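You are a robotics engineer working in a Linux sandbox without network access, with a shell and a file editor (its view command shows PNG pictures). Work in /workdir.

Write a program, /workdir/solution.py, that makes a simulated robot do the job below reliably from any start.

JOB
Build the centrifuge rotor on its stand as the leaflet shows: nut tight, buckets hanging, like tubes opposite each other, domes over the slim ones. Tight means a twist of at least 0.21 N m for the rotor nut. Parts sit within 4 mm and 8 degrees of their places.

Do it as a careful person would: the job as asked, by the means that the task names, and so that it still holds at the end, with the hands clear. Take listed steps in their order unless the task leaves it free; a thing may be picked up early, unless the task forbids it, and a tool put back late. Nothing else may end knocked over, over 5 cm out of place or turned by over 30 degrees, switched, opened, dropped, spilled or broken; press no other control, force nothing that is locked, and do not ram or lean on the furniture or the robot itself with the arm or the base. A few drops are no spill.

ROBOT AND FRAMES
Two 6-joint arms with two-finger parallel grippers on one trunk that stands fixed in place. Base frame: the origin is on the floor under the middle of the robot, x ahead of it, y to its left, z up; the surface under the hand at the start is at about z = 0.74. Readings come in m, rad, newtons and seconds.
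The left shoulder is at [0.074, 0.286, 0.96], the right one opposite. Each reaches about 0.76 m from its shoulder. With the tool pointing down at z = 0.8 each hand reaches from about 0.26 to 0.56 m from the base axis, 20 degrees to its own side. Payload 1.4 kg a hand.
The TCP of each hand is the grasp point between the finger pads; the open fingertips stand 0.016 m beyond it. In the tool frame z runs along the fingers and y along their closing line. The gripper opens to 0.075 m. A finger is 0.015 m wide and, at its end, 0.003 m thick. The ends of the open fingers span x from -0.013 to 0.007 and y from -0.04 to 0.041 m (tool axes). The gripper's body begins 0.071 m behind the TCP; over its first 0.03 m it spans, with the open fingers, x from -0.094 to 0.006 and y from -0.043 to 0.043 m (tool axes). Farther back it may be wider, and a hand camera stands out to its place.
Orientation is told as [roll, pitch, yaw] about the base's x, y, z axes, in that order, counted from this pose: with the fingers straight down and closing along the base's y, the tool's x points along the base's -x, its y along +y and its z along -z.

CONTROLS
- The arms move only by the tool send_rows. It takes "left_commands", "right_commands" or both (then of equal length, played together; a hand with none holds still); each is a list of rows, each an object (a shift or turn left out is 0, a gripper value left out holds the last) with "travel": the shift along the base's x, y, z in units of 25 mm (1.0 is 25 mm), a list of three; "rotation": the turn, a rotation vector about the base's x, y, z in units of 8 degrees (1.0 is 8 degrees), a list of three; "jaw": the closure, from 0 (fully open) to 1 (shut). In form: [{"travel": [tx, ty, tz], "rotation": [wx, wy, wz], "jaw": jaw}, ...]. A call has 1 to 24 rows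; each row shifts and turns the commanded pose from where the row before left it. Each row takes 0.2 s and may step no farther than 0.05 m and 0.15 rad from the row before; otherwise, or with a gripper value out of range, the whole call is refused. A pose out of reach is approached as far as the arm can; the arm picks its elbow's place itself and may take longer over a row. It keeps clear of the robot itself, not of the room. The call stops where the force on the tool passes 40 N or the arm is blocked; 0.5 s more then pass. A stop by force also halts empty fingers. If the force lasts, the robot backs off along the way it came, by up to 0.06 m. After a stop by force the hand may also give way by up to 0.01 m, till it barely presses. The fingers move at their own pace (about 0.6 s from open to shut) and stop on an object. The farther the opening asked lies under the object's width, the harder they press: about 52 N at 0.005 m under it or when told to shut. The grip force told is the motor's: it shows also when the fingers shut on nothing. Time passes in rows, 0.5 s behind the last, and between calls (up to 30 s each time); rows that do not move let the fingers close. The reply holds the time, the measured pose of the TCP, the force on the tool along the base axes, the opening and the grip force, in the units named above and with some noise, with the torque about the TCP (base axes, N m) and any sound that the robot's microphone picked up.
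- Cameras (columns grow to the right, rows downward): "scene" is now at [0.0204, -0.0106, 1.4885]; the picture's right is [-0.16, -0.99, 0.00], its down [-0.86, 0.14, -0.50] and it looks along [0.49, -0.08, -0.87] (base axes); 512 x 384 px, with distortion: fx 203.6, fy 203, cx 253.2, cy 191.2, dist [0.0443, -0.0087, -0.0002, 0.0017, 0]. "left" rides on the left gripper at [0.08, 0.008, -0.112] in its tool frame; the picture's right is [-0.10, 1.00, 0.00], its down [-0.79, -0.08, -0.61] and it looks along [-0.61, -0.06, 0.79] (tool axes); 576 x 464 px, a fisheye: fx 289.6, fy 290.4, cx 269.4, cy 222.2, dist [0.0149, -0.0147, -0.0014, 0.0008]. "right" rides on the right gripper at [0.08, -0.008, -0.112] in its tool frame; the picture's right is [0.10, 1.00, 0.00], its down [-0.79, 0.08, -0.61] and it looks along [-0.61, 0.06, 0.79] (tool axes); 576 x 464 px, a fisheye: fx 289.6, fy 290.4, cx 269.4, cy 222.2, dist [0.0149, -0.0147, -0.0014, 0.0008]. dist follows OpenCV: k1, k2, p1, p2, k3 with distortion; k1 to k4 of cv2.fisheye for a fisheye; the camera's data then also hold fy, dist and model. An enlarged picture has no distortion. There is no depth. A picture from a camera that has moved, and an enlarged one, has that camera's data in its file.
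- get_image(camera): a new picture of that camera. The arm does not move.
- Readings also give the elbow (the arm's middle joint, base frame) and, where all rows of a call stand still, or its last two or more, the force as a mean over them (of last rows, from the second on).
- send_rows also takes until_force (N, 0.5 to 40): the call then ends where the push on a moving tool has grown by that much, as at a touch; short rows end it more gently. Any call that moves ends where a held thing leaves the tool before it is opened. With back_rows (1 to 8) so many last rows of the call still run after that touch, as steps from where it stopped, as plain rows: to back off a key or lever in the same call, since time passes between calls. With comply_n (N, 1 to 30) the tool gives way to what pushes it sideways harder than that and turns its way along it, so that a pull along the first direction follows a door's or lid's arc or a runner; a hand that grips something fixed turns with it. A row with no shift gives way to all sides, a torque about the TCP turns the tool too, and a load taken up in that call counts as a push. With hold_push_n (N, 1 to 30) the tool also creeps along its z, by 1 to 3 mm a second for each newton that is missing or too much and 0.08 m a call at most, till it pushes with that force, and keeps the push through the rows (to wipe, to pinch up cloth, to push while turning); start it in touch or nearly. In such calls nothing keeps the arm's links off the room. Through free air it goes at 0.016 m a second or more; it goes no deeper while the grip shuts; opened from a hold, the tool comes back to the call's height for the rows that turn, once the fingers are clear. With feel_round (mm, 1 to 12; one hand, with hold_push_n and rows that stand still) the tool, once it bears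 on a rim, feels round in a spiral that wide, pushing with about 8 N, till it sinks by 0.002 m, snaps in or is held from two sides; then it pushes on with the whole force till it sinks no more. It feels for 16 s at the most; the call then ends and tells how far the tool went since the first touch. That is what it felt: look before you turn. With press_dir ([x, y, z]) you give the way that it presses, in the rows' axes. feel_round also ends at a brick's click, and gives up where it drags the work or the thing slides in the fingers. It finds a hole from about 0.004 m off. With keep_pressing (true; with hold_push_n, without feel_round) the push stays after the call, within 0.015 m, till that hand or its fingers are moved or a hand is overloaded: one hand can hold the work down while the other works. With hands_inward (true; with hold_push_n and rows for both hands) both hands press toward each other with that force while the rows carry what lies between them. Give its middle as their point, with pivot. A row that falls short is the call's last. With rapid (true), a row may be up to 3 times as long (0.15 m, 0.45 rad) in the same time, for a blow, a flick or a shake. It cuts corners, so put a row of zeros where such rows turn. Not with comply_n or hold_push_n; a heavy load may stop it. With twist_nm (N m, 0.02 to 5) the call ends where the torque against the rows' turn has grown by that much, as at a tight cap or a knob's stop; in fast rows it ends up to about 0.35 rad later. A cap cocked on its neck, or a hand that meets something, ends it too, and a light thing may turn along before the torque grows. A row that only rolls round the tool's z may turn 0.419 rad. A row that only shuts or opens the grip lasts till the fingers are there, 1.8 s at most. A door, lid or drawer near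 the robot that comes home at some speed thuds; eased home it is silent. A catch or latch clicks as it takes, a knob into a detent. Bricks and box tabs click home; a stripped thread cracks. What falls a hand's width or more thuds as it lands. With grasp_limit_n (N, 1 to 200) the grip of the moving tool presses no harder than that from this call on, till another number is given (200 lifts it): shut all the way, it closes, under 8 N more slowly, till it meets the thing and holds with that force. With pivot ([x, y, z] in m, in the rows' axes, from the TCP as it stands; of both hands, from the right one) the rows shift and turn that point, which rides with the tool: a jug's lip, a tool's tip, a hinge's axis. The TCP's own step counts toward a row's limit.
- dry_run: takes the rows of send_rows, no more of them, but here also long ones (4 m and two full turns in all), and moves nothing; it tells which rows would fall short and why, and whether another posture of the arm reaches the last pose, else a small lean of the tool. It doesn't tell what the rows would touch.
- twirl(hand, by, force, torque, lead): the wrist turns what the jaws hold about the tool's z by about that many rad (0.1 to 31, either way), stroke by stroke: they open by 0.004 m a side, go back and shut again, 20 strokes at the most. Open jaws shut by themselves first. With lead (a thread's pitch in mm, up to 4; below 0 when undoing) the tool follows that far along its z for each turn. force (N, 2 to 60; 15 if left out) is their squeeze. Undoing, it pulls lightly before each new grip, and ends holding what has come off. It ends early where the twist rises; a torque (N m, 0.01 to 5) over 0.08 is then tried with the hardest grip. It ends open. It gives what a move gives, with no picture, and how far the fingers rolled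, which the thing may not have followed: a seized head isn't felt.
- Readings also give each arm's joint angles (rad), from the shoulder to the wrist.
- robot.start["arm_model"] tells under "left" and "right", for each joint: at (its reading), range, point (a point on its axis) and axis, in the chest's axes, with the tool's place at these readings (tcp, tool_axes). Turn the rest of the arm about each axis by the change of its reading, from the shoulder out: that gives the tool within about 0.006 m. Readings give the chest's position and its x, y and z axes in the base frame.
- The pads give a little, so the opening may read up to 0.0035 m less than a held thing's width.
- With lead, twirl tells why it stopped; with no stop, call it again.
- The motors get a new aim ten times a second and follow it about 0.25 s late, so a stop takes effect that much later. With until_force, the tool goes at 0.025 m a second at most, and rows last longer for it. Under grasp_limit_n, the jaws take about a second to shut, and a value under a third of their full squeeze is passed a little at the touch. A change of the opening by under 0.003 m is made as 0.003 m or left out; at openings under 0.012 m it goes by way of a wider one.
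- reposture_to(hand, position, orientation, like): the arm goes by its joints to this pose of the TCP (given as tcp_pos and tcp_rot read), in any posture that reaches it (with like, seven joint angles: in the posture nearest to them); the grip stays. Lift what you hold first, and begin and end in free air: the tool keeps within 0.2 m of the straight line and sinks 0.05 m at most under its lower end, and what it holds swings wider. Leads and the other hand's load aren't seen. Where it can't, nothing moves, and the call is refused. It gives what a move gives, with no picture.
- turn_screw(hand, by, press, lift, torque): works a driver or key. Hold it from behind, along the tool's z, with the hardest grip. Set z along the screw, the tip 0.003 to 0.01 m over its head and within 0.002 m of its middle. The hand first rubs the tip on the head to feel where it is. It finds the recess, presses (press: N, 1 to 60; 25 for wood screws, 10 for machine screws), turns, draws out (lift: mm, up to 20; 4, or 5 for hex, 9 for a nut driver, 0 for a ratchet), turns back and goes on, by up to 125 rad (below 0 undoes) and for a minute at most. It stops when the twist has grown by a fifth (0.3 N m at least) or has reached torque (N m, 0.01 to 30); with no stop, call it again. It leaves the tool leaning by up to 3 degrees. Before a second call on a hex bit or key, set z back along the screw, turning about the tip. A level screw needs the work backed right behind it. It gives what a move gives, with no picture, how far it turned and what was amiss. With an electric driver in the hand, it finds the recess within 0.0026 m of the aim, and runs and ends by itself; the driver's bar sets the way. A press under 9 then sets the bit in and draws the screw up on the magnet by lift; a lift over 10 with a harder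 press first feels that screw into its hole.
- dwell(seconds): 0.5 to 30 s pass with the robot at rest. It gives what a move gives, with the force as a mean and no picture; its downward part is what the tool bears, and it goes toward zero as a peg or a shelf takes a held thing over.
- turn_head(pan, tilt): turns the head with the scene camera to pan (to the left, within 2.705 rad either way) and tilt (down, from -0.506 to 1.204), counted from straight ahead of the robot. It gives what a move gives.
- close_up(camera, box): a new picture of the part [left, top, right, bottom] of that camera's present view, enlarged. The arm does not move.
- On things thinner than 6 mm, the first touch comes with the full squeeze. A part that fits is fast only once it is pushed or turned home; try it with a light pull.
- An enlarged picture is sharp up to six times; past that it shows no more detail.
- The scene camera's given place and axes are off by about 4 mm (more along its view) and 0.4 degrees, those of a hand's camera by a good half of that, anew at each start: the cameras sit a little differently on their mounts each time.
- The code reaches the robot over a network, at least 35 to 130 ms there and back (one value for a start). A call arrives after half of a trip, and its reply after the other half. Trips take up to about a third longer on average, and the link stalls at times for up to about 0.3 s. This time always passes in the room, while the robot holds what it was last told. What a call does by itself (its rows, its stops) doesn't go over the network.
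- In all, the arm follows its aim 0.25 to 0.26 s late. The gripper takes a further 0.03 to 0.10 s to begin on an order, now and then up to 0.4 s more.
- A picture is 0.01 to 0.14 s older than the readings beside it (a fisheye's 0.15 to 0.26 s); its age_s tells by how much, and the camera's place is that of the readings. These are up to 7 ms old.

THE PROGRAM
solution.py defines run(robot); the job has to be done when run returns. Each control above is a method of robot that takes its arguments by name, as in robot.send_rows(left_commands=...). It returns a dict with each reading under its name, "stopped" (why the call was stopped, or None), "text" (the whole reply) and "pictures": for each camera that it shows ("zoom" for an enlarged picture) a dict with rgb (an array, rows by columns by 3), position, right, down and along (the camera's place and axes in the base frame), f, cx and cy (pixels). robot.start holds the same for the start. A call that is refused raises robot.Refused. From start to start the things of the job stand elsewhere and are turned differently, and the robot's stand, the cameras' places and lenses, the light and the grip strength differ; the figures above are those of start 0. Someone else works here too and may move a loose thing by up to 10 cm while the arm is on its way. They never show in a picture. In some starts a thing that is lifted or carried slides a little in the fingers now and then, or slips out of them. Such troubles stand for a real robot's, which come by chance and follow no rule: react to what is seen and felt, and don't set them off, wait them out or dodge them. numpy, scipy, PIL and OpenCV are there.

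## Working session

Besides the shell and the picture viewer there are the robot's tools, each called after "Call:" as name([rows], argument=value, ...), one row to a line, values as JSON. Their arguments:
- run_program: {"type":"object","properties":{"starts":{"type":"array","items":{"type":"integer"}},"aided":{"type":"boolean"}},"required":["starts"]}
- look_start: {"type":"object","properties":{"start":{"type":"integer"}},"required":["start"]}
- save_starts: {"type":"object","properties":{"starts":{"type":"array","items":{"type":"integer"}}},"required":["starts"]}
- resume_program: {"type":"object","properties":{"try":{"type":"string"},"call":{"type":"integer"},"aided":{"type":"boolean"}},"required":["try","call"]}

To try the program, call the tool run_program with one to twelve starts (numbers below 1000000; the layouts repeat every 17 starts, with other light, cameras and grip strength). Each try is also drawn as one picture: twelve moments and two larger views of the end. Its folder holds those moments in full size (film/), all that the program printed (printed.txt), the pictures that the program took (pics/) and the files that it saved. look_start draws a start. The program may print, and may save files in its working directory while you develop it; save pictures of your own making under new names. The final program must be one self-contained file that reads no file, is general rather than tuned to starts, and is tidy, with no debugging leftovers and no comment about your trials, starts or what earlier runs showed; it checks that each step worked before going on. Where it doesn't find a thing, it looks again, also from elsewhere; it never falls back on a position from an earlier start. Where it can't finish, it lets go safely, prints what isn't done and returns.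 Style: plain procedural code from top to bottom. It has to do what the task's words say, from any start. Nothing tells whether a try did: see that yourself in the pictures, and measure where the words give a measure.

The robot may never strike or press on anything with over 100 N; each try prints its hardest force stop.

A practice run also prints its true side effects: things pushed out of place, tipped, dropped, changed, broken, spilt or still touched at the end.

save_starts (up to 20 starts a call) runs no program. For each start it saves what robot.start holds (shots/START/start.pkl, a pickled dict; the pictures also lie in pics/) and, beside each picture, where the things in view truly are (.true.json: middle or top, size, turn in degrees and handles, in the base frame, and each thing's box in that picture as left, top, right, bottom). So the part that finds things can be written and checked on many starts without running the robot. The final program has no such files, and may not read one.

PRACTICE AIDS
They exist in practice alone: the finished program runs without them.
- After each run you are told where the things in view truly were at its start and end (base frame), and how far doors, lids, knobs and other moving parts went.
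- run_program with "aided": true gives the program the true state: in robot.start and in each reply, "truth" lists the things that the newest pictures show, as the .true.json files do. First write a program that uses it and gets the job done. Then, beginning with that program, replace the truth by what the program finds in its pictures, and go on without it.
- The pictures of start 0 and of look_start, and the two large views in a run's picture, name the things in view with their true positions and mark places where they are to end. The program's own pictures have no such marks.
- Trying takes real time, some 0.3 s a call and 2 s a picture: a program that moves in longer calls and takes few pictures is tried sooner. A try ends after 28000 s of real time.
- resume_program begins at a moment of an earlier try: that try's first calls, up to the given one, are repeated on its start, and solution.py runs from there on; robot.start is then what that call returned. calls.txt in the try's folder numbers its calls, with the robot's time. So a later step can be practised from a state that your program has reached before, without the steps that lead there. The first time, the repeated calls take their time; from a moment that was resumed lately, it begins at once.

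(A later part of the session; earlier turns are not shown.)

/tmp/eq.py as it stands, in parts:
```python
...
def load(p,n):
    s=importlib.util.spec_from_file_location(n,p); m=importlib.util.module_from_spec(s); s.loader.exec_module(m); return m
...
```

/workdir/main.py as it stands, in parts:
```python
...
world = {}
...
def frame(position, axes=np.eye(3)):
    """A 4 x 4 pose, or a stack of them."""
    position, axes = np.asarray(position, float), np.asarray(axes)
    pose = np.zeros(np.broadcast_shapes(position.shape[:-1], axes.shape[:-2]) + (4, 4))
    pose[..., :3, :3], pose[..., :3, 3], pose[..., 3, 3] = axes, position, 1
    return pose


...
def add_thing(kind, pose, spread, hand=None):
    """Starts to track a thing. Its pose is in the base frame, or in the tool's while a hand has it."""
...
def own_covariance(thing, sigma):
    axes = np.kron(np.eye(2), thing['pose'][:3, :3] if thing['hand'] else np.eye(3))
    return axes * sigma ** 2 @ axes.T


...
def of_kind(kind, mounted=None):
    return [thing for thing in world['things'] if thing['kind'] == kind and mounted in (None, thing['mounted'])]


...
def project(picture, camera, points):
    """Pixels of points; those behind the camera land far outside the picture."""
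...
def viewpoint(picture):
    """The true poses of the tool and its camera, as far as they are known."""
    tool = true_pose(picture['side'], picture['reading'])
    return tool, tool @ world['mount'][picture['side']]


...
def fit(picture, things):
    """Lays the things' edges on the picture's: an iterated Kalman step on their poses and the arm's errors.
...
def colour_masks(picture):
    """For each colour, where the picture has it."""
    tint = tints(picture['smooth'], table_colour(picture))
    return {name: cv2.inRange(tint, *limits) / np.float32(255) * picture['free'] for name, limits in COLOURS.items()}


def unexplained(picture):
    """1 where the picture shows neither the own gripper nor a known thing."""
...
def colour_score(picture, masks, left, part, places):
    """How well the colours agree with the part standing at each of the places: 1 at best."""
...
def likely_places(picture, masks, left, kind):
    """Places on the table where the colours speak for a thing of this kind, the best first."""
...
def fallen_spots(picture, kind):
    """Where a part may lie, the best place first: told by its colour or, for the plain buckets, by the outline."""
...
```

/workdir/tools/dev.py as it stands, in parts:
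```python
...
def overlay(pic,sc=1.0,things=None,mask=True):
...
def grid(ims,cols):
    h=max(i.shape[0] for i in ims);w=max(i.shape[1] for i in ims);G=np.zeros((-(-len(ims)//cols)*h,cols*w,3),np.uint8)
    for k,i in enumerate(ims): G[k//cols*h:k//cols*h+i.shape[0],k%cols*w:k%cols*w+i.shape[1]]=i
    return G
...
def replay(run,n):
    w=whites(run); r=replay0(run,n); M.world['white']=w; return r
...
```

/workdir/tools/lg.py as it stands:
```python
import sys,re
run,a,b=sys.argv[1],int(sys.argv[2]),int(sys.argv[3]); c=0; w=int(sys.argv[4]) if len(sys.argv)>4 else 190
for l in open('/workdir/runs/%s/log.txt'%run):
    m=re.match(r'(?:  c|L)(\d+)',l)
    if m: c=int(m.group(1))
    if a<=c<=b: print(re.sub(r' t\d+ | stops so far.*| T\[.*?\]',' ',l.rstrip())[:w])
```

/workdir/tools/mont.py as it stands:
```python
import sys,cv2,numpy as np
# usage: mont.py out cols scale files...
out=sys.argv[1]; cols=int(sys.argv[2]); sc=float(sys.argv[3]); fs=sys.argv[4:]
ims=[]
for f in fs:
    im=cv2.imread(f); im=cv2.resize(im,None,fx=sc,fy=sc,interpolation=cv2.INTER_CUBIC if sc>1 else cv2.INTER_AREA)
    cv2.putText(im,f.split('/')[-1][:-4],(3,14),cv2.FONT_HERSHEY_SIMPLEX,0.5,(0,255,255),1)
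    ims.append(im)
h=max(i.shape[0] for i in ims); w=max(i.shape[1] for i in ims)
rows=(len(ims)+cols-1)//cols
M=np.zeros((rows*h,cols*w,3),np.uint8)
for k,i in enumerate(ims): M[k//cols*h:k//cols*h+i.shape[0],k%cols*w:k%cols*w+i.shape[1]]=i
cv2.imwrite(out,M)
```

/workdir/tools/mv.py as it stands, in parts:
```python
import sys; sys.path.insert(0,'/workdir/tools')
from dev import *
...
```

```bash
cd /workdir && python tools/lg.py 031_start205 360 392 230; echo; python tools/lg.py 031_start203 366 386 230
```

```text
L360 r f520 corr[0.4 -0.2 -0.2 -0.0 -0.0 0.0] st2:56 bl4:93 ye5:100 nu9:89 sl11:94 wi12:87 yo14:83 bu15:76 bu16:76 bu17:92 bu18:62
== set_in -> True
   OFF yellow adapter [0.3 0.3 0.3] match 1.0
   yellow adapter est [470.1 -171.3 822.8] lean[0.2 -0.3] yaw 15.2 | ([0.477, -0.161, 0.822], -84.0, 0, [0.775, 0.87])
   bucket         est [470.0 -171.6 813.7] lean[0.2 0.0] yaw 91.5 | ([0.477, -0.161, 0.814], -85.0, 0, [0.77, 0.858])
  c361 r n4 d[0.0 0.0 8.3] r[0.0 -0.0 0.0] -> [469.3 -174.7 920.5] F[-0.3 1.0 -0.2]  w58.3
  c362 r n10 d[91.3 154.4 -11.8] r[3.5 -14.7 -8.6] -> [569.2 -25.0 913.9] F[-1.0 -1.3 0.3]  w74.9
L363 r f620 corr[-0.4 -1.1 1.4 -0.1 -0.0 0.1] bl4:95 yo14:91 bu18:89 bl23:85
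== take c363 left blue adapter score0.08 tilt130 take-20 put0 LYING seat [358.6 59.2 761.2] axis [0.7 0.7 0.0]
  c364 r n20 d[-283.2 -435.6 106.6] r[-2.9 32.2 -6.8] -> [260.2 -448.1 1016.8] F[-1.1 0.7 -0.8]  w74.9
  c365 l n22 d[341.7 -469.0 -117.4] r[-28.8 -25.3 -30.2] -> [578.7 -25.5 896.6] F[-0.3 0.1 -0.8]  w57.1
L366 l f289 corr[-1.2 1.1 0.9 0.3 -0.2 -0.1] bl4:81 ye5:84 ye6:90 nu9:83 wi10:61 sl11:56 wi12:69 sl13:49 yo14:64 bu16:62 bu17:54 bu18:72 bl24:89
  c367 l n8 d[-0.1 -0.1 -84.5] r[-0.4 0.5 0.2] -> [577.6 -24.7 815.3] F[0.2 0.4 1.3]  w57.1
L368 l f671 corr[-0.6 -0.5 -0.5 -0.1 -0.0 0.0] bu18:64 bl24:84
  c369 l n6 d[0.7 1.1 -40.1] r[0.1 0.0 0.0] -> [577.7 -24.5 775.1] F[-0.2 -0.1 0.3]  w57.1
L370 l f678 corr[0.0 -1.0 -0.1 -0.1 -0.0 -0.0] bu18:33 bl24:81
  c371 l n4 d[-0.2 1.7 -2.5] r[0.2 0.1 0.0] -> [576.7 -24.1 772.2] F[1.1 0.0 0.9]  w57.1
  c372 l n1 d[0.0 0.0 0.0] r[0.0 0.0 0.0] -> [575.5 -23.7 769.7] F[-3.8 2.1 0.4]  w42.0
== take -> True
  c373 l n4 d[-0.0 0.0 6.0] r[0.0 0.0 0.0] -> [574.7 -23.5 771.4] F[0.4 0.1 -0.8]  w42.0
== set_in c373 left blue adapter score0.08 tilt130 take-20 put0 seat [358.7 59.2 761.1] axis [0.7 0.7 0.0]
  c374 l n8 d[-0.5 0.3 123.1] r[0.0 0.0 0.0] -> [571.9 -21.9 885.5] F[-0.5 -0.3 -0.9]  w42.0
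  c375 l n4 d[2.8 -1.3 9.2] r[-0.6 -1.3 -0.1] -> [574.6 -22.1 894.1] F[0.0 0.7 -1.4]  w42.0
  c376 l n24 d[-218.5 70.0 -107.9] r[18.9 8.1 80.3] -> [363.8 58.7 811.3] F[-0.4 -0.1 -0.3]  w42.0
  c377 l n4 d[-2.9 3.1 -10.0] r[-0.9 0.5 0.6] -> [360.4 61.7 800.3] F[0.1 -0.2 -1.2]  w42.0
L378 l f612 corr[-0.5 -0.1 -0.6 -0.1 0.0 0.1] bl24:89
     held blue adapter at [392.1 92.1 790.3] lean[41.3 39.7] yaw64.1 inhand[-63.8 -1.7 66.6 130.7 -0.8] ([0.384, 0.095, 0.789], 146.0, 91)
  c379 l n4 d[0.4 0.0 -18.1] r[0.5 -0.5 1.2] -> [359.8 63.3 781.3] F[-0.2 0.4 -0.6]  w42.0
  c380 l n4 d[0.8 -1.7 0.7] r[0.1 -0.4 -0.1] -> [361.8 61.4 782.3] F[0.4 0.3 -0.2]  w42.0
  c381 l n4 d[-1.3 -0.0 -0.4] r[0.1 0.1 -0.2] -> [361.4 61.0 782.3] F[-0.9 0.5 -0.6]  w42.0
  c382 l n4 d[-1.0 0.5 -0.4] r[0.2 0.1 -0.2] -> [359.8 62.3 779.8] F[0.0 0.0 -1.0]  w42.0
L383 l f653 corr[-0.3 -0.3 0.3 0.0 -0.1 0.0] bl24:90
     held blue adapter at [391.5 93.2 771.3] lean[40.6 40.4] yaw65.0 inhand[-63.9 -1.7 66.7 130.8 -0.8] ([0.384, 0.097, 0.77], 140.0, 90)
  c384 l n5 d[0.8 -0.6 -8.0] r[0.1 0.0 0.1] -> [360.9 60.9 774.4] F[-0.1 -0.7 0.0]  w42.0
  c385 l n4 d[-0.6 0.4 -4.7] r[0.3 0.1 0.1] -> [360.2 62.0 770.9] F[-0.3 1.0 0.4]  w42.0
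L386 l f660 corr[-0.3 -0.0 -0.0 0.1 -0.0 0.1] bl24:87
     held blue adapter at [391.7 93.4 762.2] lean[40.5 40.5] yaw65.5 inhand[-64.0 -1.6 66.7 130.7 -0.8] ([0.384, 0.097, 0.761], 137.0, 90)
  c387 l n1 d[0.0 0.0 0.0] r[0.0 0.0 0.0] -> [360.2 62.0 770.9] F[-1.1 1.6 1.1]  w58.1
  c388 l n6 d[0.1 0.1 40.1] r[0.0 0.0 -0.0] -> [359.3 62.7 806.3] F[-1.2 0.5 0.1]  w58.1
L389 l f688 corr[-0.3 -0.2 0.0 0.0 0.0 0.1] bl24:5
  c390 l n5 d[0.1 0.1 30.1] r[0.0 0.0 -0.0] -> [359.8 62.2 835.9] F[-0.7 -0.1 -0.4]  w58.1
L391 l f692 corr[-0.1 -0.0 0.2 0.0 -0.1 0.0] bl24:12
== set_in -> False
   OFF blue adapter [0.0 0.0 0.0] match 0.12037037037037036
   blue adapter   est [392.2 92.6 761.1] lean[40.5 40.5] yaw 65.5 | ([0.364, 0.115, 0.761], -42.0, 90, [0.733, 0.79])
   stand          est [468.9 -96.5 804.4] lean[-0.0 0.0] yaw 1.0 | ([0.471, -0.087, 0.804], -86.0, 0, [0.74, 0.869])
  c392 l n9 d[0.2 -5.1 8.3] r[-11.1 12.4 -24.9] -> [359.5 57.9 842.8] F[0.5 -0.6 -0.3]  w74.9

  c366 r n4 d[-4.3 -15.0 -3.5] r[0.0 -0.0 -1.5] -> [398.3 -455.0 870.9] F[-0.2 -0.3 -0.5]  w42.0
  c367 r n4 d[-0.9 -5.7 -9.5] r[-0.3 0.8 0.3] -> [397.0 -461.1 861.4] F[0.0 0.1 -0.2]  w42.0
L368 r f404 corr[-1.0 0.5 -0.1 -0.0 -0.0 -0.0] bl3:10 sl11:78 wi12:77 sl13:78
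     held blue adapter at [422.6 -475.9 819.2] lean[-0.4 0.2] yaw-0.2 inhand[-22.5 -2.6 20.9 52.2 -1.8] ([0.456, -0.478, 0.835], -97.0, 57)
  c369 r n4 d[1.1 -0.1 -19.6] r[0.2 0.4 0.1] -> [395.7 -461.6 841.9] F[0.2 1.0 0.1]  w42.0
  c370 r n4 d[1.4 0.9 -0.4] r[0.2 -0.3 -0.0] -> [397.4 -461.9 842.6] F[0.5 -0.1 -0.1]  w42.0
  c371 r n4 d[-0.4 1.1 -1.1] r[0.1 0.2 -0.1] -> [397.3 -461.0 842.0] F[0.0 -0.1 0.6]  w42.0
L372 r f440 corr[-0.7 -0.9 0.2 0.1 0.1 -0.0] bl3:9 sl11:71 wi12:78
     held blue adapter at [423.1 -476.9 800.0] lean[-0.1 -0.0] yaw0.1 inhand[-22.5 -2.6 20.9 52.2 -1.8] ([0.457, -0.479, 0.816], -96.0, 57)
  c373 r n4 d[0.4 1.2 -3.7] r[-0.0 0.1 -0.2] -> [396.5 -459.4 837.6] F[-0.4 -0.4 -0.6]  w42.0
  c374 r n4 d[0.7 -1.3 0.8] r[0.0 -0.3 0.1] -> [397.1 -460.1 838.3] F[-0.8 0.2 -0.3]  w42.0
L375 r f449 corr[-0.8 0.1 0.2 0.1 0.0 0.1] bl3:13 sl11:68 wi12:71
     held blue adapter at [422.8 -475.0 796.1] lean[-0.1 -0.1] yaw-0.1 inhand[-22.5 -2.6 20.9 52.2 -1.8] ([0.457, -0.477, 0.812], -96.0, 57)
L376 r f450 corr[-0.0 0.0 0.1 -0.0 0.0 0.0] bl3:21 sl11:60 wi12:74
     held blue adapter at [422.7 -475.0 796.2] lean[-0.0 -0.1] yaw-0.0 inhand[-22.5 -2.6 20.9 52.2 -1.8] ([0.457, -0.477, 0.812], -96.0, 57)
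L377 r f450 corr[-0.1 -0.0 0.1 -0.0 0.1 0.0] bl3:21 sl11:70 wi12:76
     held blue adapter at [422.6 -475.0 796.3] lean[0.0 -0.0] yaw-0.0 inhand[-22.5 -2.6 20.9 52.2 -1.8] ([0.457, -0.477, 0.812], -96.0, 57)
L378 r f450 corr[-0.0 0.0 0.1 -0.0 0.0 0.0] bl3:17 sl11:64 wi12:75
     held blue adapter at [422.5 -475.1 796.4] lean[0.1 -0.0] yaw-0.0 inhand[-22.5 -2.6 20.9 52.2 -1.8] ([0.457, -0.477, 0.812], -96.0, 57)
  c379 r n5 d[1.0 -0.7 -8.0] r[-0.0 -0.1 -0.0] -> [398.1 -461.1 830.8] F[0.2 0.5 -0.3]  w42.0
  c380 r n1 d[0.0 0.0 0.0] r[0.0 0.0 0.0] -> [398.5 -461.1 830.4] F[-1.1 -0.4 0.8]  w58.0
  c381 r n5 d[0.1 -0.0 39.7] r[0.0 0.0 0.0] -> [402.2 -462.4 870.2] F[-0.4 0.4 -0.1]  w58.0
L382 r f496 corr[-0.6 -0.3 -0.0 -0.0 -0.1 0.1] bl3:11 wi12:72 sl13:72
  c383 r n5 d[0.1 -0.0 29.8] r[0.0 0.0 0.0] -> [400.4 -462.5 899.7] F[-0.5 0.1 -1.0]  w58.0
L384 r f537 corr[-0.0 0.2 0.2 0.0 0.0 0.0] bl3:22 wi12:83 sl13:85
== set_in -> False
   OFF blue adapter [484.0 -31.2 0.0] match 0.225
   blue adapter   est [423.5 -475.8 787.1] lean[0.0 0.0] yaw -0.1 | ([0.452, -0.427, 0.761], 64.0, 90, [0.732, 0.791])
   bucket         est [566.4 -13.8 809.6] lean[1.2 0.3] yaw 8.8 | ([0.561, -0.007, 0.814], -166.0, 0, [0.77, 0.858])
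  c385 r n4 d[0.0 -0.0 8.3] r[0.0 0.0 0.0] -> [401.9 -461.9 909.7] F[-0.2 -0.3 -1.2]  w58.0
  c386 r n12 d[-97.3 176.0 132.6] r[8.8 37.8 23.6] -> [309.9 -281.1 1043.4] F[-1.0 -0.2 -0.2]  w75.2
```

```bash
cd /workdir && python tools/lg.py 031_start201 124 135 230; python - <<'EOF'
import pickle,glob
for f in sorted(glob.glob('/workdir/runs/031_start201/lk/*.pkl'),key=lambda f:int(f.split('/')[-1][:-4])):
    n=int(f.split('/')[-1][:-4])
    if n>120:
        t=pickle.load(open(f,'rb'))[3]; print(n,[(q['centre'],q['tilt']) for q in t if 'nut' in q['name']],end='; ')
EOF
python tools/mont.py view/a.png 2 1.0 runs/031_start201/film/11*.png runs/031_start201/ov/0130.jpg
```

```text
  c124 r n1 d[0.0 0.0 0.0] r[0.0 0.0 0.0] -> [309.2 -281.8 761.8] F[-0.6 -0.3 0.8]  w30.8
== take -> True
== set_in c124 right nut score1.39 tilt23 take15 put30 seat [488.9 -54.2 861.8] axis [0.0 0.0 1.0]
  c125 r n6 d[0.3 -0.2 77.6] r[0.0 -0.0 0.0] -> [305.2 -282.2 834.2] F[-0.6 0.6 -0.8]  w30.8
== DROP nut row 14 of 20
  c126 r n17 d[167.1 232.0 82.3] r[0.5 -0.5 14.9] -> [484.4 -57.3 918.9] F[-4.5 -3.2 -1.8]  w45.6
  c127 r n1 d[0.0 0.0 0.0] r[0.0 0.0 0.0] -> [485.0 -56.6 919.7] F[-1.0 -1.6 -0.1]  w45.6
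== set_in -> False
   OFF nut [2.7 36.8 0.8] match None
   nut            est [491.6 -54.4 908.1] lean[-23.2 -0.3] yaw -13.8 | None
   yoke           est [488.8 -54.3 839.8] lean[0.3 0.2] yaw 11.6 | ([0.49, -0.044, 0.84], -166.0, 0, [0.825, 0.855])
  c128 r n4 d[0.0 -0.1 6.4] r[0.0 -0.0 -0.0] -> [485.8 -56.5 926.9] F[-1.1 -0.3 0.3]  w45.6
  c129 r n13 d[-165.3 -230.5 110.7] r[-3.2 10.6 -29.5] -> [311.1 -279.1 1037.1] F[0.8 0.7 -0.1]  w74.8
L130 r f1201 corr[0.8 0.1 -1.4 -0.0 0.2 0.1] fi1:100 st2:71 bu13:81 bu18:78 yo20:91 nu21:13
L131 r f289 corr[0.9 0.3 0.2 0.1 -0.1 0.1] fi1:94 st2:79 bl3:79 bl4:92 ye5:90 do6:72 do7:72 wi9:80 sl10:78 ye11:89 bu13:84 sl15:83 bu16:76 bu17:71 bu18:79 yo20:64
  c132 r n10 d[-44.2 -174.9 -15.2] r[-1.1 4.4 -0.5] -> [258.0 -450.6 1023.1] F[-0.4 0.8 -0.4]  w74.8
  c133 l n10 d[58.7 -179.7 16.5] r[-2.3 -6.5 -0.3] -> [306.3 280.8 1041.6] F[-0.4 0.4 -0.3]  w74.8
L134 l f1095 corr[0.7 -0.5 -0.4 0.0 -0.0 0.1] st2:87 yo20:88 nu22:11
L135 l f289 corr[-0.1 0.4 -0.2 -0.0 -0.1 0.0] fi0:92 st2:85 bl4:88 do6:81 do7:90 wi9:70 sl10:53 bu13:79 wi14:56 bu16:85 bu17:79 bu18:87 yo20:54
122 []; 130 []; 131 []; 134 []; 135 []; 138 []; 139 []; 142 []; 143 []; 146 []; 147 []; 150 []; 151 []; 154 []; 155 []; 158 []; 159 []; 162 []; 163 []; 166 []; 167 []; 170 []; 171 []; 174 []; 175 []; 178 []; 179 []; 182 []; 183 []; 186 []; 187 []; 190 []; 191 []; 194 []; 195 []; 198 []; 199 []; 
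```

```bash
cd /workdir && python - <<'EOF'
import pickle,glob
t=pickle.load(open('/workdir/runs/031_start201/lk/122.pkl','rb'))[3]; print([(q['name']) for q in t])
EOF
ls runs/031_start201/; python tools/mont.py view/a.png 2 1.0 runs/031_start201/film/11*.png runs/031_start201/ov/0130.jpg runs/031_start201/ov/0131.jpg runs/031_start201/ov/0139.jpg
```

```text
['rotor stand', 'rotor yoke', 'rotor bucket', 'blue tube adapter', 'wide spin tube', 'rotor bucket', 'yellow tube adapter', 'slim spin tube', 'aerosol dome', 'rotor bucket', 'blue tube adapter', 'wide spin tube', 'rotor bucket', 'yellow tube adapter', 'slim spin tube', 'aerosol dome']
calls.txt
ck
film
film.png
lk
log.txt
moves.pkl
ov
pics
printed.txt
solution.py
```

View /workdir/view/a.png

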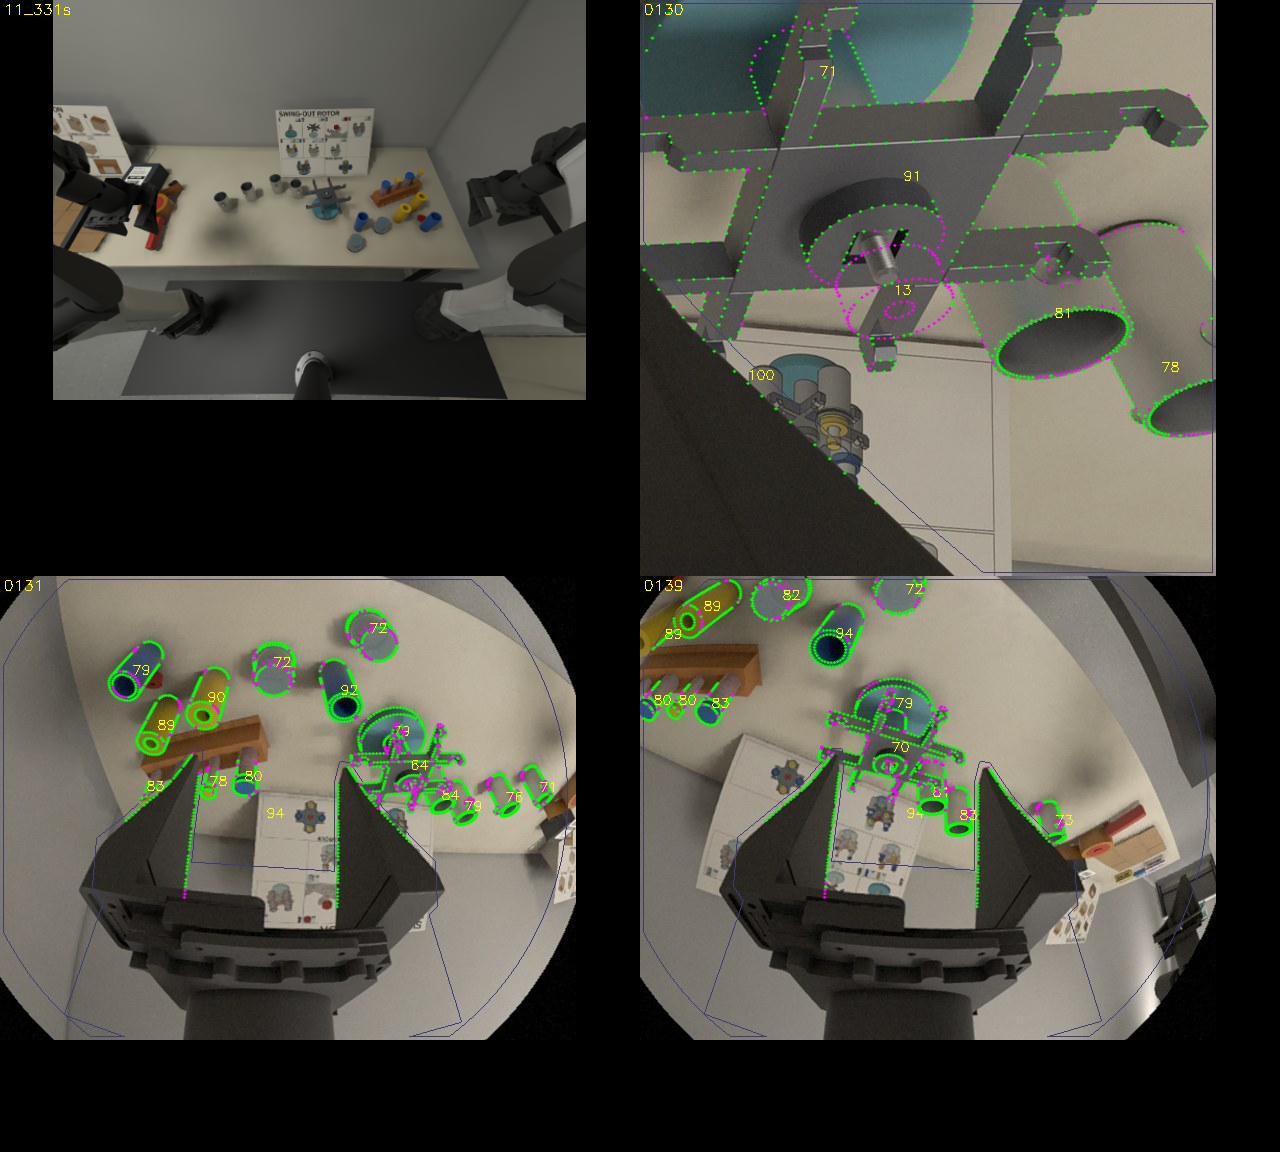

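```bash
cd /workdir && cat > /tmp/t2.py <<'EOF'
import sys; sys.path.insert(0,'/workdir/tools')
from dev import *
import glob
ims=[]
for n in sorted(int(f.split('/')[-1][:-4]) for f in glob.glob('/workdir/runs/031_start201/lk/*.pkl')):
    if n<130: continue
    pic,_=replay('031_start201',n)
    if 'dist' not in pic or pic['side']!='right': continue
    M.fit(pic,M.world['things']); masks=M.colour_masks(pic); left=M.unexplained(pic)
    cam=M.viewpoint(pic)[1]; u=M.project(pic,cam,np.array([.40,-.42,.75]))
    print(n,u,(masks['red']*left).sum(),M.likely_places(pic,masks,left,'nut'),M.fallen_spots(pic,'nut'))
    if 30<u[0]<546 and 30<u[1]<434:
        x,y=u.astype(int); ims.append(cv2.resize(np.ascontiguousarray(pic['rgb'][y-30:y+30,x-30:x+30,::-1]),None,fx=5,fy=5,interpolation=cv2.INTER_CUBIC))
cv2.imwrite('/workdir/view/a.png',grid(ims,4))
EOF
python /tmp/t2.py
```

```text
131 [171.18  90.99] 205.0 [array([ 0.42, -0.44,  0.74])] [array([ 0.42, -0.44,  0.76])]
139 [52.61 -6.52] 603.0 [] []
147 [155.69 -35.73] 43.0 [] []
155 [159.48 162.68] 191.0 [array([ 0.42, -0.44,  0.74])] [array([ 0.42, -0.44,  0.76])]
163 [269.82  80.14] 333.0 [] []
171 [105.81  60.45] 289.0 [array([ 0.42, -0.45,  0.74])] [array([ 0.42, -0.45,  0.76])]
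179 [ 212.41 -121.49] 70.0 [] []
187 [ 89.3 -52.1] 44.0 [] []
195 [330.54  36.75] 485.0 [] [array([ 0.42, -0.46,  0.76])]
```

View /workdir/view/a.png

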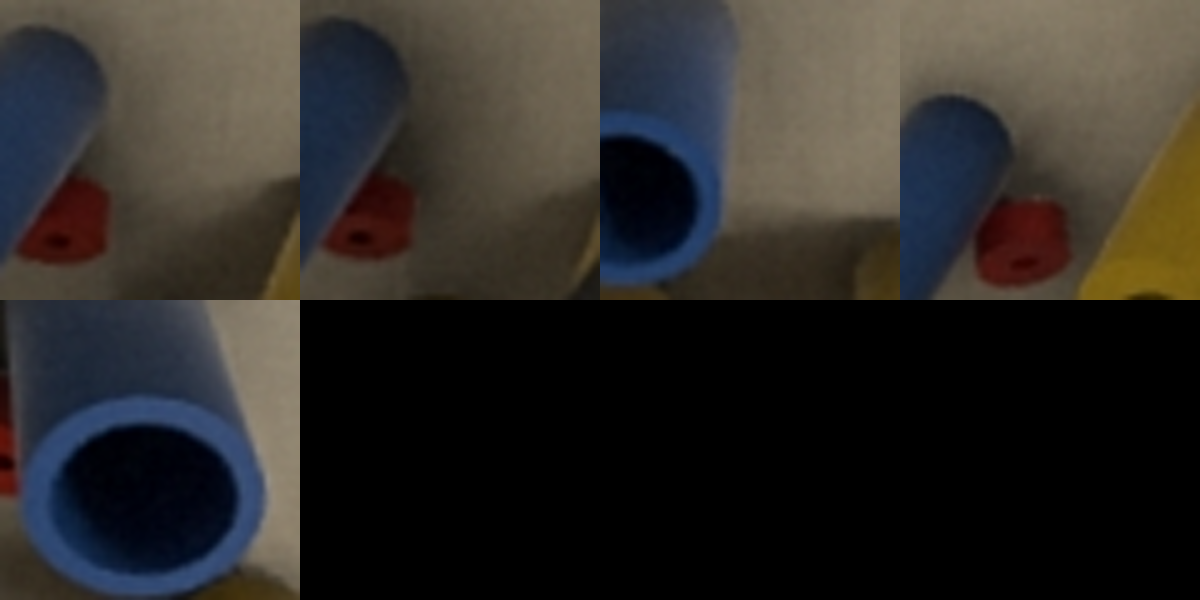

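```bash
cd /workdir && cat > /tmp/t2.py <<'EOF'
import sys; sys.path.insert(0,'/workdir/tools')
from dev import *
ims=[]
for n in (131,155,171):
    pic,_=replay('031_start201',n)
    M.fit(pic,M.world['things']); masks=M.colour_masks(pic); left=M.unexplained(pic)
    for place in M.likely_places(pic,masks,left,'nut'):
        t=M.add_thing('nut',M.frame(place),(5,.2,.1,0)); M.world['cov'][t['slot'],t['slot']]+=M.own_covariance(t,np.array([.05,.05,0,0,0,0])); M.fit(pic,[t])
        print(n,place*1e3,t['pose'][:3,3]*1e3,t['match'],M.colour_score(pic,masks,left,t,t['pose'][None,:3,3]),M.colour_score(pic,masks,left,t,place[None]),[q['pose'][:3,3]*1e3 for q in M.of_kind('blue adapter')])
        x,y=(M.project(pic,M.viewpoint(pic)[1],place)*5).astype(int); ims.append(overlay(pic,5,[t])[y-150:y+150,x-150:x+150])
cv2.imwrite('/workdir/view/a.png',grid(ims,4))
EOF
python /tmp/t2.py
```

```text
131 [ 420. -445.  740.] [ 420. -445.  740.] 0.2 [0.7] [0.7] [array([ 381.92, -455.39,  740.04]), array([ 389.75, -186.1 ,  739.98])]
155 [ 420. -445.  740.] [ 420. -445.  740.] 0.171875 [0.65] [0.65] [array([ 381.92, -455.42,  739.82]), array([ 389.62, -185.5 ,  739.82])]
171 [ 420. -455.  740.] [ 420. -455.  740.] 0.3977272727272727 [0.99] [0.99] [array([ 382.14, -456.81,  739.57]), array([ 389.39, -185.5 ,  740.02])]
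```

View /workdir/view/a.png

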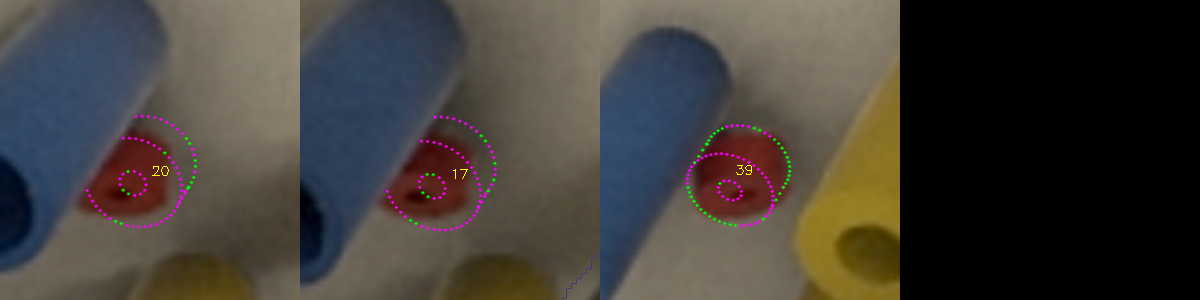

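```bash
cd /workdir && cat tools/drops.py; grep -h "slipped" runs/02[0-7]_*/printed.txt | sort | uniq -c; python - <<'EOF'
import re,glob
for f in sorted(glob.glob('/workdir/runs/*/log.txt')):
    if int(f.split('/')[3][:3])<20: continue
    log=open(f).read()
    for m in re.finditer(r'^  c(\d+) t\d+ (\w) n(\d+) d\[(.*?)\].*?-> \[(.*?)\].*?stopped in row (\d+) \(\w+ hand\): the held thing left',log,re.M):
        k=log.rfind('== set_in c',0,m.start()); head=log[k:k+60].split(' score')[0]
        d=log.rfind('== DROP',0,m.start())
        if d>k: continue
        print(f.split('/')[3],head[10:],m.groups())
EOF
```

```text
"""where lost parts came to rest"""
import pickle,sys,glob,re,numpy as np
NAME={'bucket':'bucket','yellow adapter':'adapter','blue adapter':'adapter','slim tube':'tube','wide tube':'tube','dome':'dome','nut':'nut','yoke':'yoke'}
for d in sorted(sum([glob.glob('/workdir/runs/%s*'%a) for a in sys.argv[1:]],[])):
    try: L=open(d+'/log.txt').read().split('\n')
    except: continue
    ks=sorted(int(f.split('/')[-1][:-4]) for f in glob.glob(d+'/lk/*.pkl'))
    kind=None; ev=[]
    for i,l in enumerate(L):
        m=re.match(r'== set_in c\d+ \w+ (.*?) score',l)
        if m: kind=m.group(1)
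        if 'left the tool' in l or l.startswith('== DROP'):
            ll=l if 'left the tool' in l else L[i+1]
            m=re.match(r'\s+c(\d+) .* d\[(.*?)\].*-> \[(.*?)\]',ll)
            if m and (not ev or ev[-1][0]!=int(m.group(1))): ev.append((int(m.group(1)),kind,m.group(2),m.group(3),'drop' if l.startswith('==') else 'slip'))
    print(d.split('/')[-1],open(d+'/printed.txt').read().strip().replace('\n',' | ')[:150])
    for c,kind,dd,at,how in ev:
        def truth(k): return [q for q in pickle.load(open(d+'/lk/%d.pkl'%k,'rb'))[3] or [] if NAME[kind] in q['name']]
        before=[q for k in [k for k in ks if k<c][-25:] for q in truth(k)]
        new={}
        for k in [k for k in ks if k>c][:22]:
            for q in truth(k):
                if all(np.linalg.norm(np.subtract(q['centre'],b['centre']))>.006 for b in before) and not new: new[k]=(q['centre'],q['yaw'],q['tilt'])
        print('   c%d %s %-14s way[%s] hand at [%s] -> %s'%(c,how,kind,dd,at,new))
021_start14 c487 right blue adapter ('489', 'r', '10', '25.0 117.6 117.4', '402.9 -143.7 983.0', '5')
021_start14 c678 right wide tube ('679', 'r', '6', '-0.2 -0.3 80.8', '524.6 -294.0 940.0', '5')
021_start5 c383 right blue adapter ('385', 'r', '4', '4.4 -1.5 7.2', '439.2 -455.7 865.2', '4')
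021_start9 c29 left yoke ('30', 'l', '7', '0.2 -0.2 93.9', '399.9 178.9 861.8', '4')
021_start9 c498 right blue adapter ('501', 'r', '17', '20.7 377.4 120.0', '387.4 -414.0 874.1', '3')
022_start16 c365 right blue adapter ('368', 'r', '10', '38.0 168.0 3.1', '522.3 -132.9 985.5', '3')
022_start4 c418 right yellow adapter ('420', 'r', '15', '-30.8 264.4 127.7', '439.0 -269.7 976.2', '5')
022_start8 c332 right blue adapter ('333', 'r', '5', '0.1 0.2 33.7', '462.7 -450.6 870.3', '5')
026_start0 c169 left bucket ('192', 'l', '19', '0.0 0.0 0.0', '551.0 22.3 855.4', '14')
026_start13 c983 right blue adapter ('986', 'r', '16', '16.1 340.6 121.1', '465.5 -418.7 956.2', '4')
026_start5 c74 right nut ('76', 'r', '15', '148.4 304.6 104.6', '354.7 -288.3 872.4', '5')
027_start101 c280 left bucket ('281', 'l', '7', '0.2 0.8 109.9', '581.7 180.0 935.0', '5')
027_start101 c344 left bucket ('347', 'l', '20', '-170.9 -309.4 128.3', '416.8 -44.1 1001.9', '20')
027_start101 c391 right blue adapter ('392', 'r', '8', '0.3 -0.5 139.5', '501.7 -186.2 967.7', '6')
027_start102 c608 right dome ('609', 'r', '5', '0.3 -0.2 53.2', '335.3 -127.5 849.9', '4')
027_start103 c267 left bucket ('270', 'l', '20', '-68.7 -422.3 117.2', '572.5 77.2 956.8', '11')
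027_start105 c28 right blue adapter ('29', 'r', '4', '0.3 0.0 22.2', '411.7 -182.8 857.9', '4')
027_start110 c398 right yellow adapter ('400', 'r', '16', '-13.9 349.4 142.4', '462.7 -221.5 987.2', '7')
028_start11 c287 left bucket ('288', 'l', '8', '-0.7 1.4 139.9', '540.6 62.7 940.0', '4')
028_start7 c116 left bucket ('117', 'l', '7', '-0.4 -0.1 106.6', '542.9 282.6 844.7', '3')
028_start8 c98 left bucket ('101', 'l', '24', '-39.9 -401.4 158.2', '541.7 -96.2 1010.5', '24')
028_start8 c191 left bucket ('193', 'l', '4', '7.1 -5.0 17.2', '569.2 66.0 886.7', '4')
028_start8 c553 right blue adapter ('555', 'r', '4', '3.1 -1.5 7.5', '450.5 -448.5 866.1', '4')
028_start8 c601 right blue adapter ('603', 'r', '4', '3.5 -1.5 8.7', '446.2 -448.6 863.4', '4')
028_start8 c620 right blue adapter ('621', 'r', '4', '0.2 -0.0 22.1', '442.6 -447.5 856.9', '4')
028_start9 c413 right yellow adapter ('414', 'r', '8', '-0.6 -0.4 135.5', '601.4 -170.5 881.5', '4')
031_start204 c440 right wide tube ('441', 'r', '8', '-0.3 -0.3 139.6', '550.1 -204.2 982.3', '5')
```

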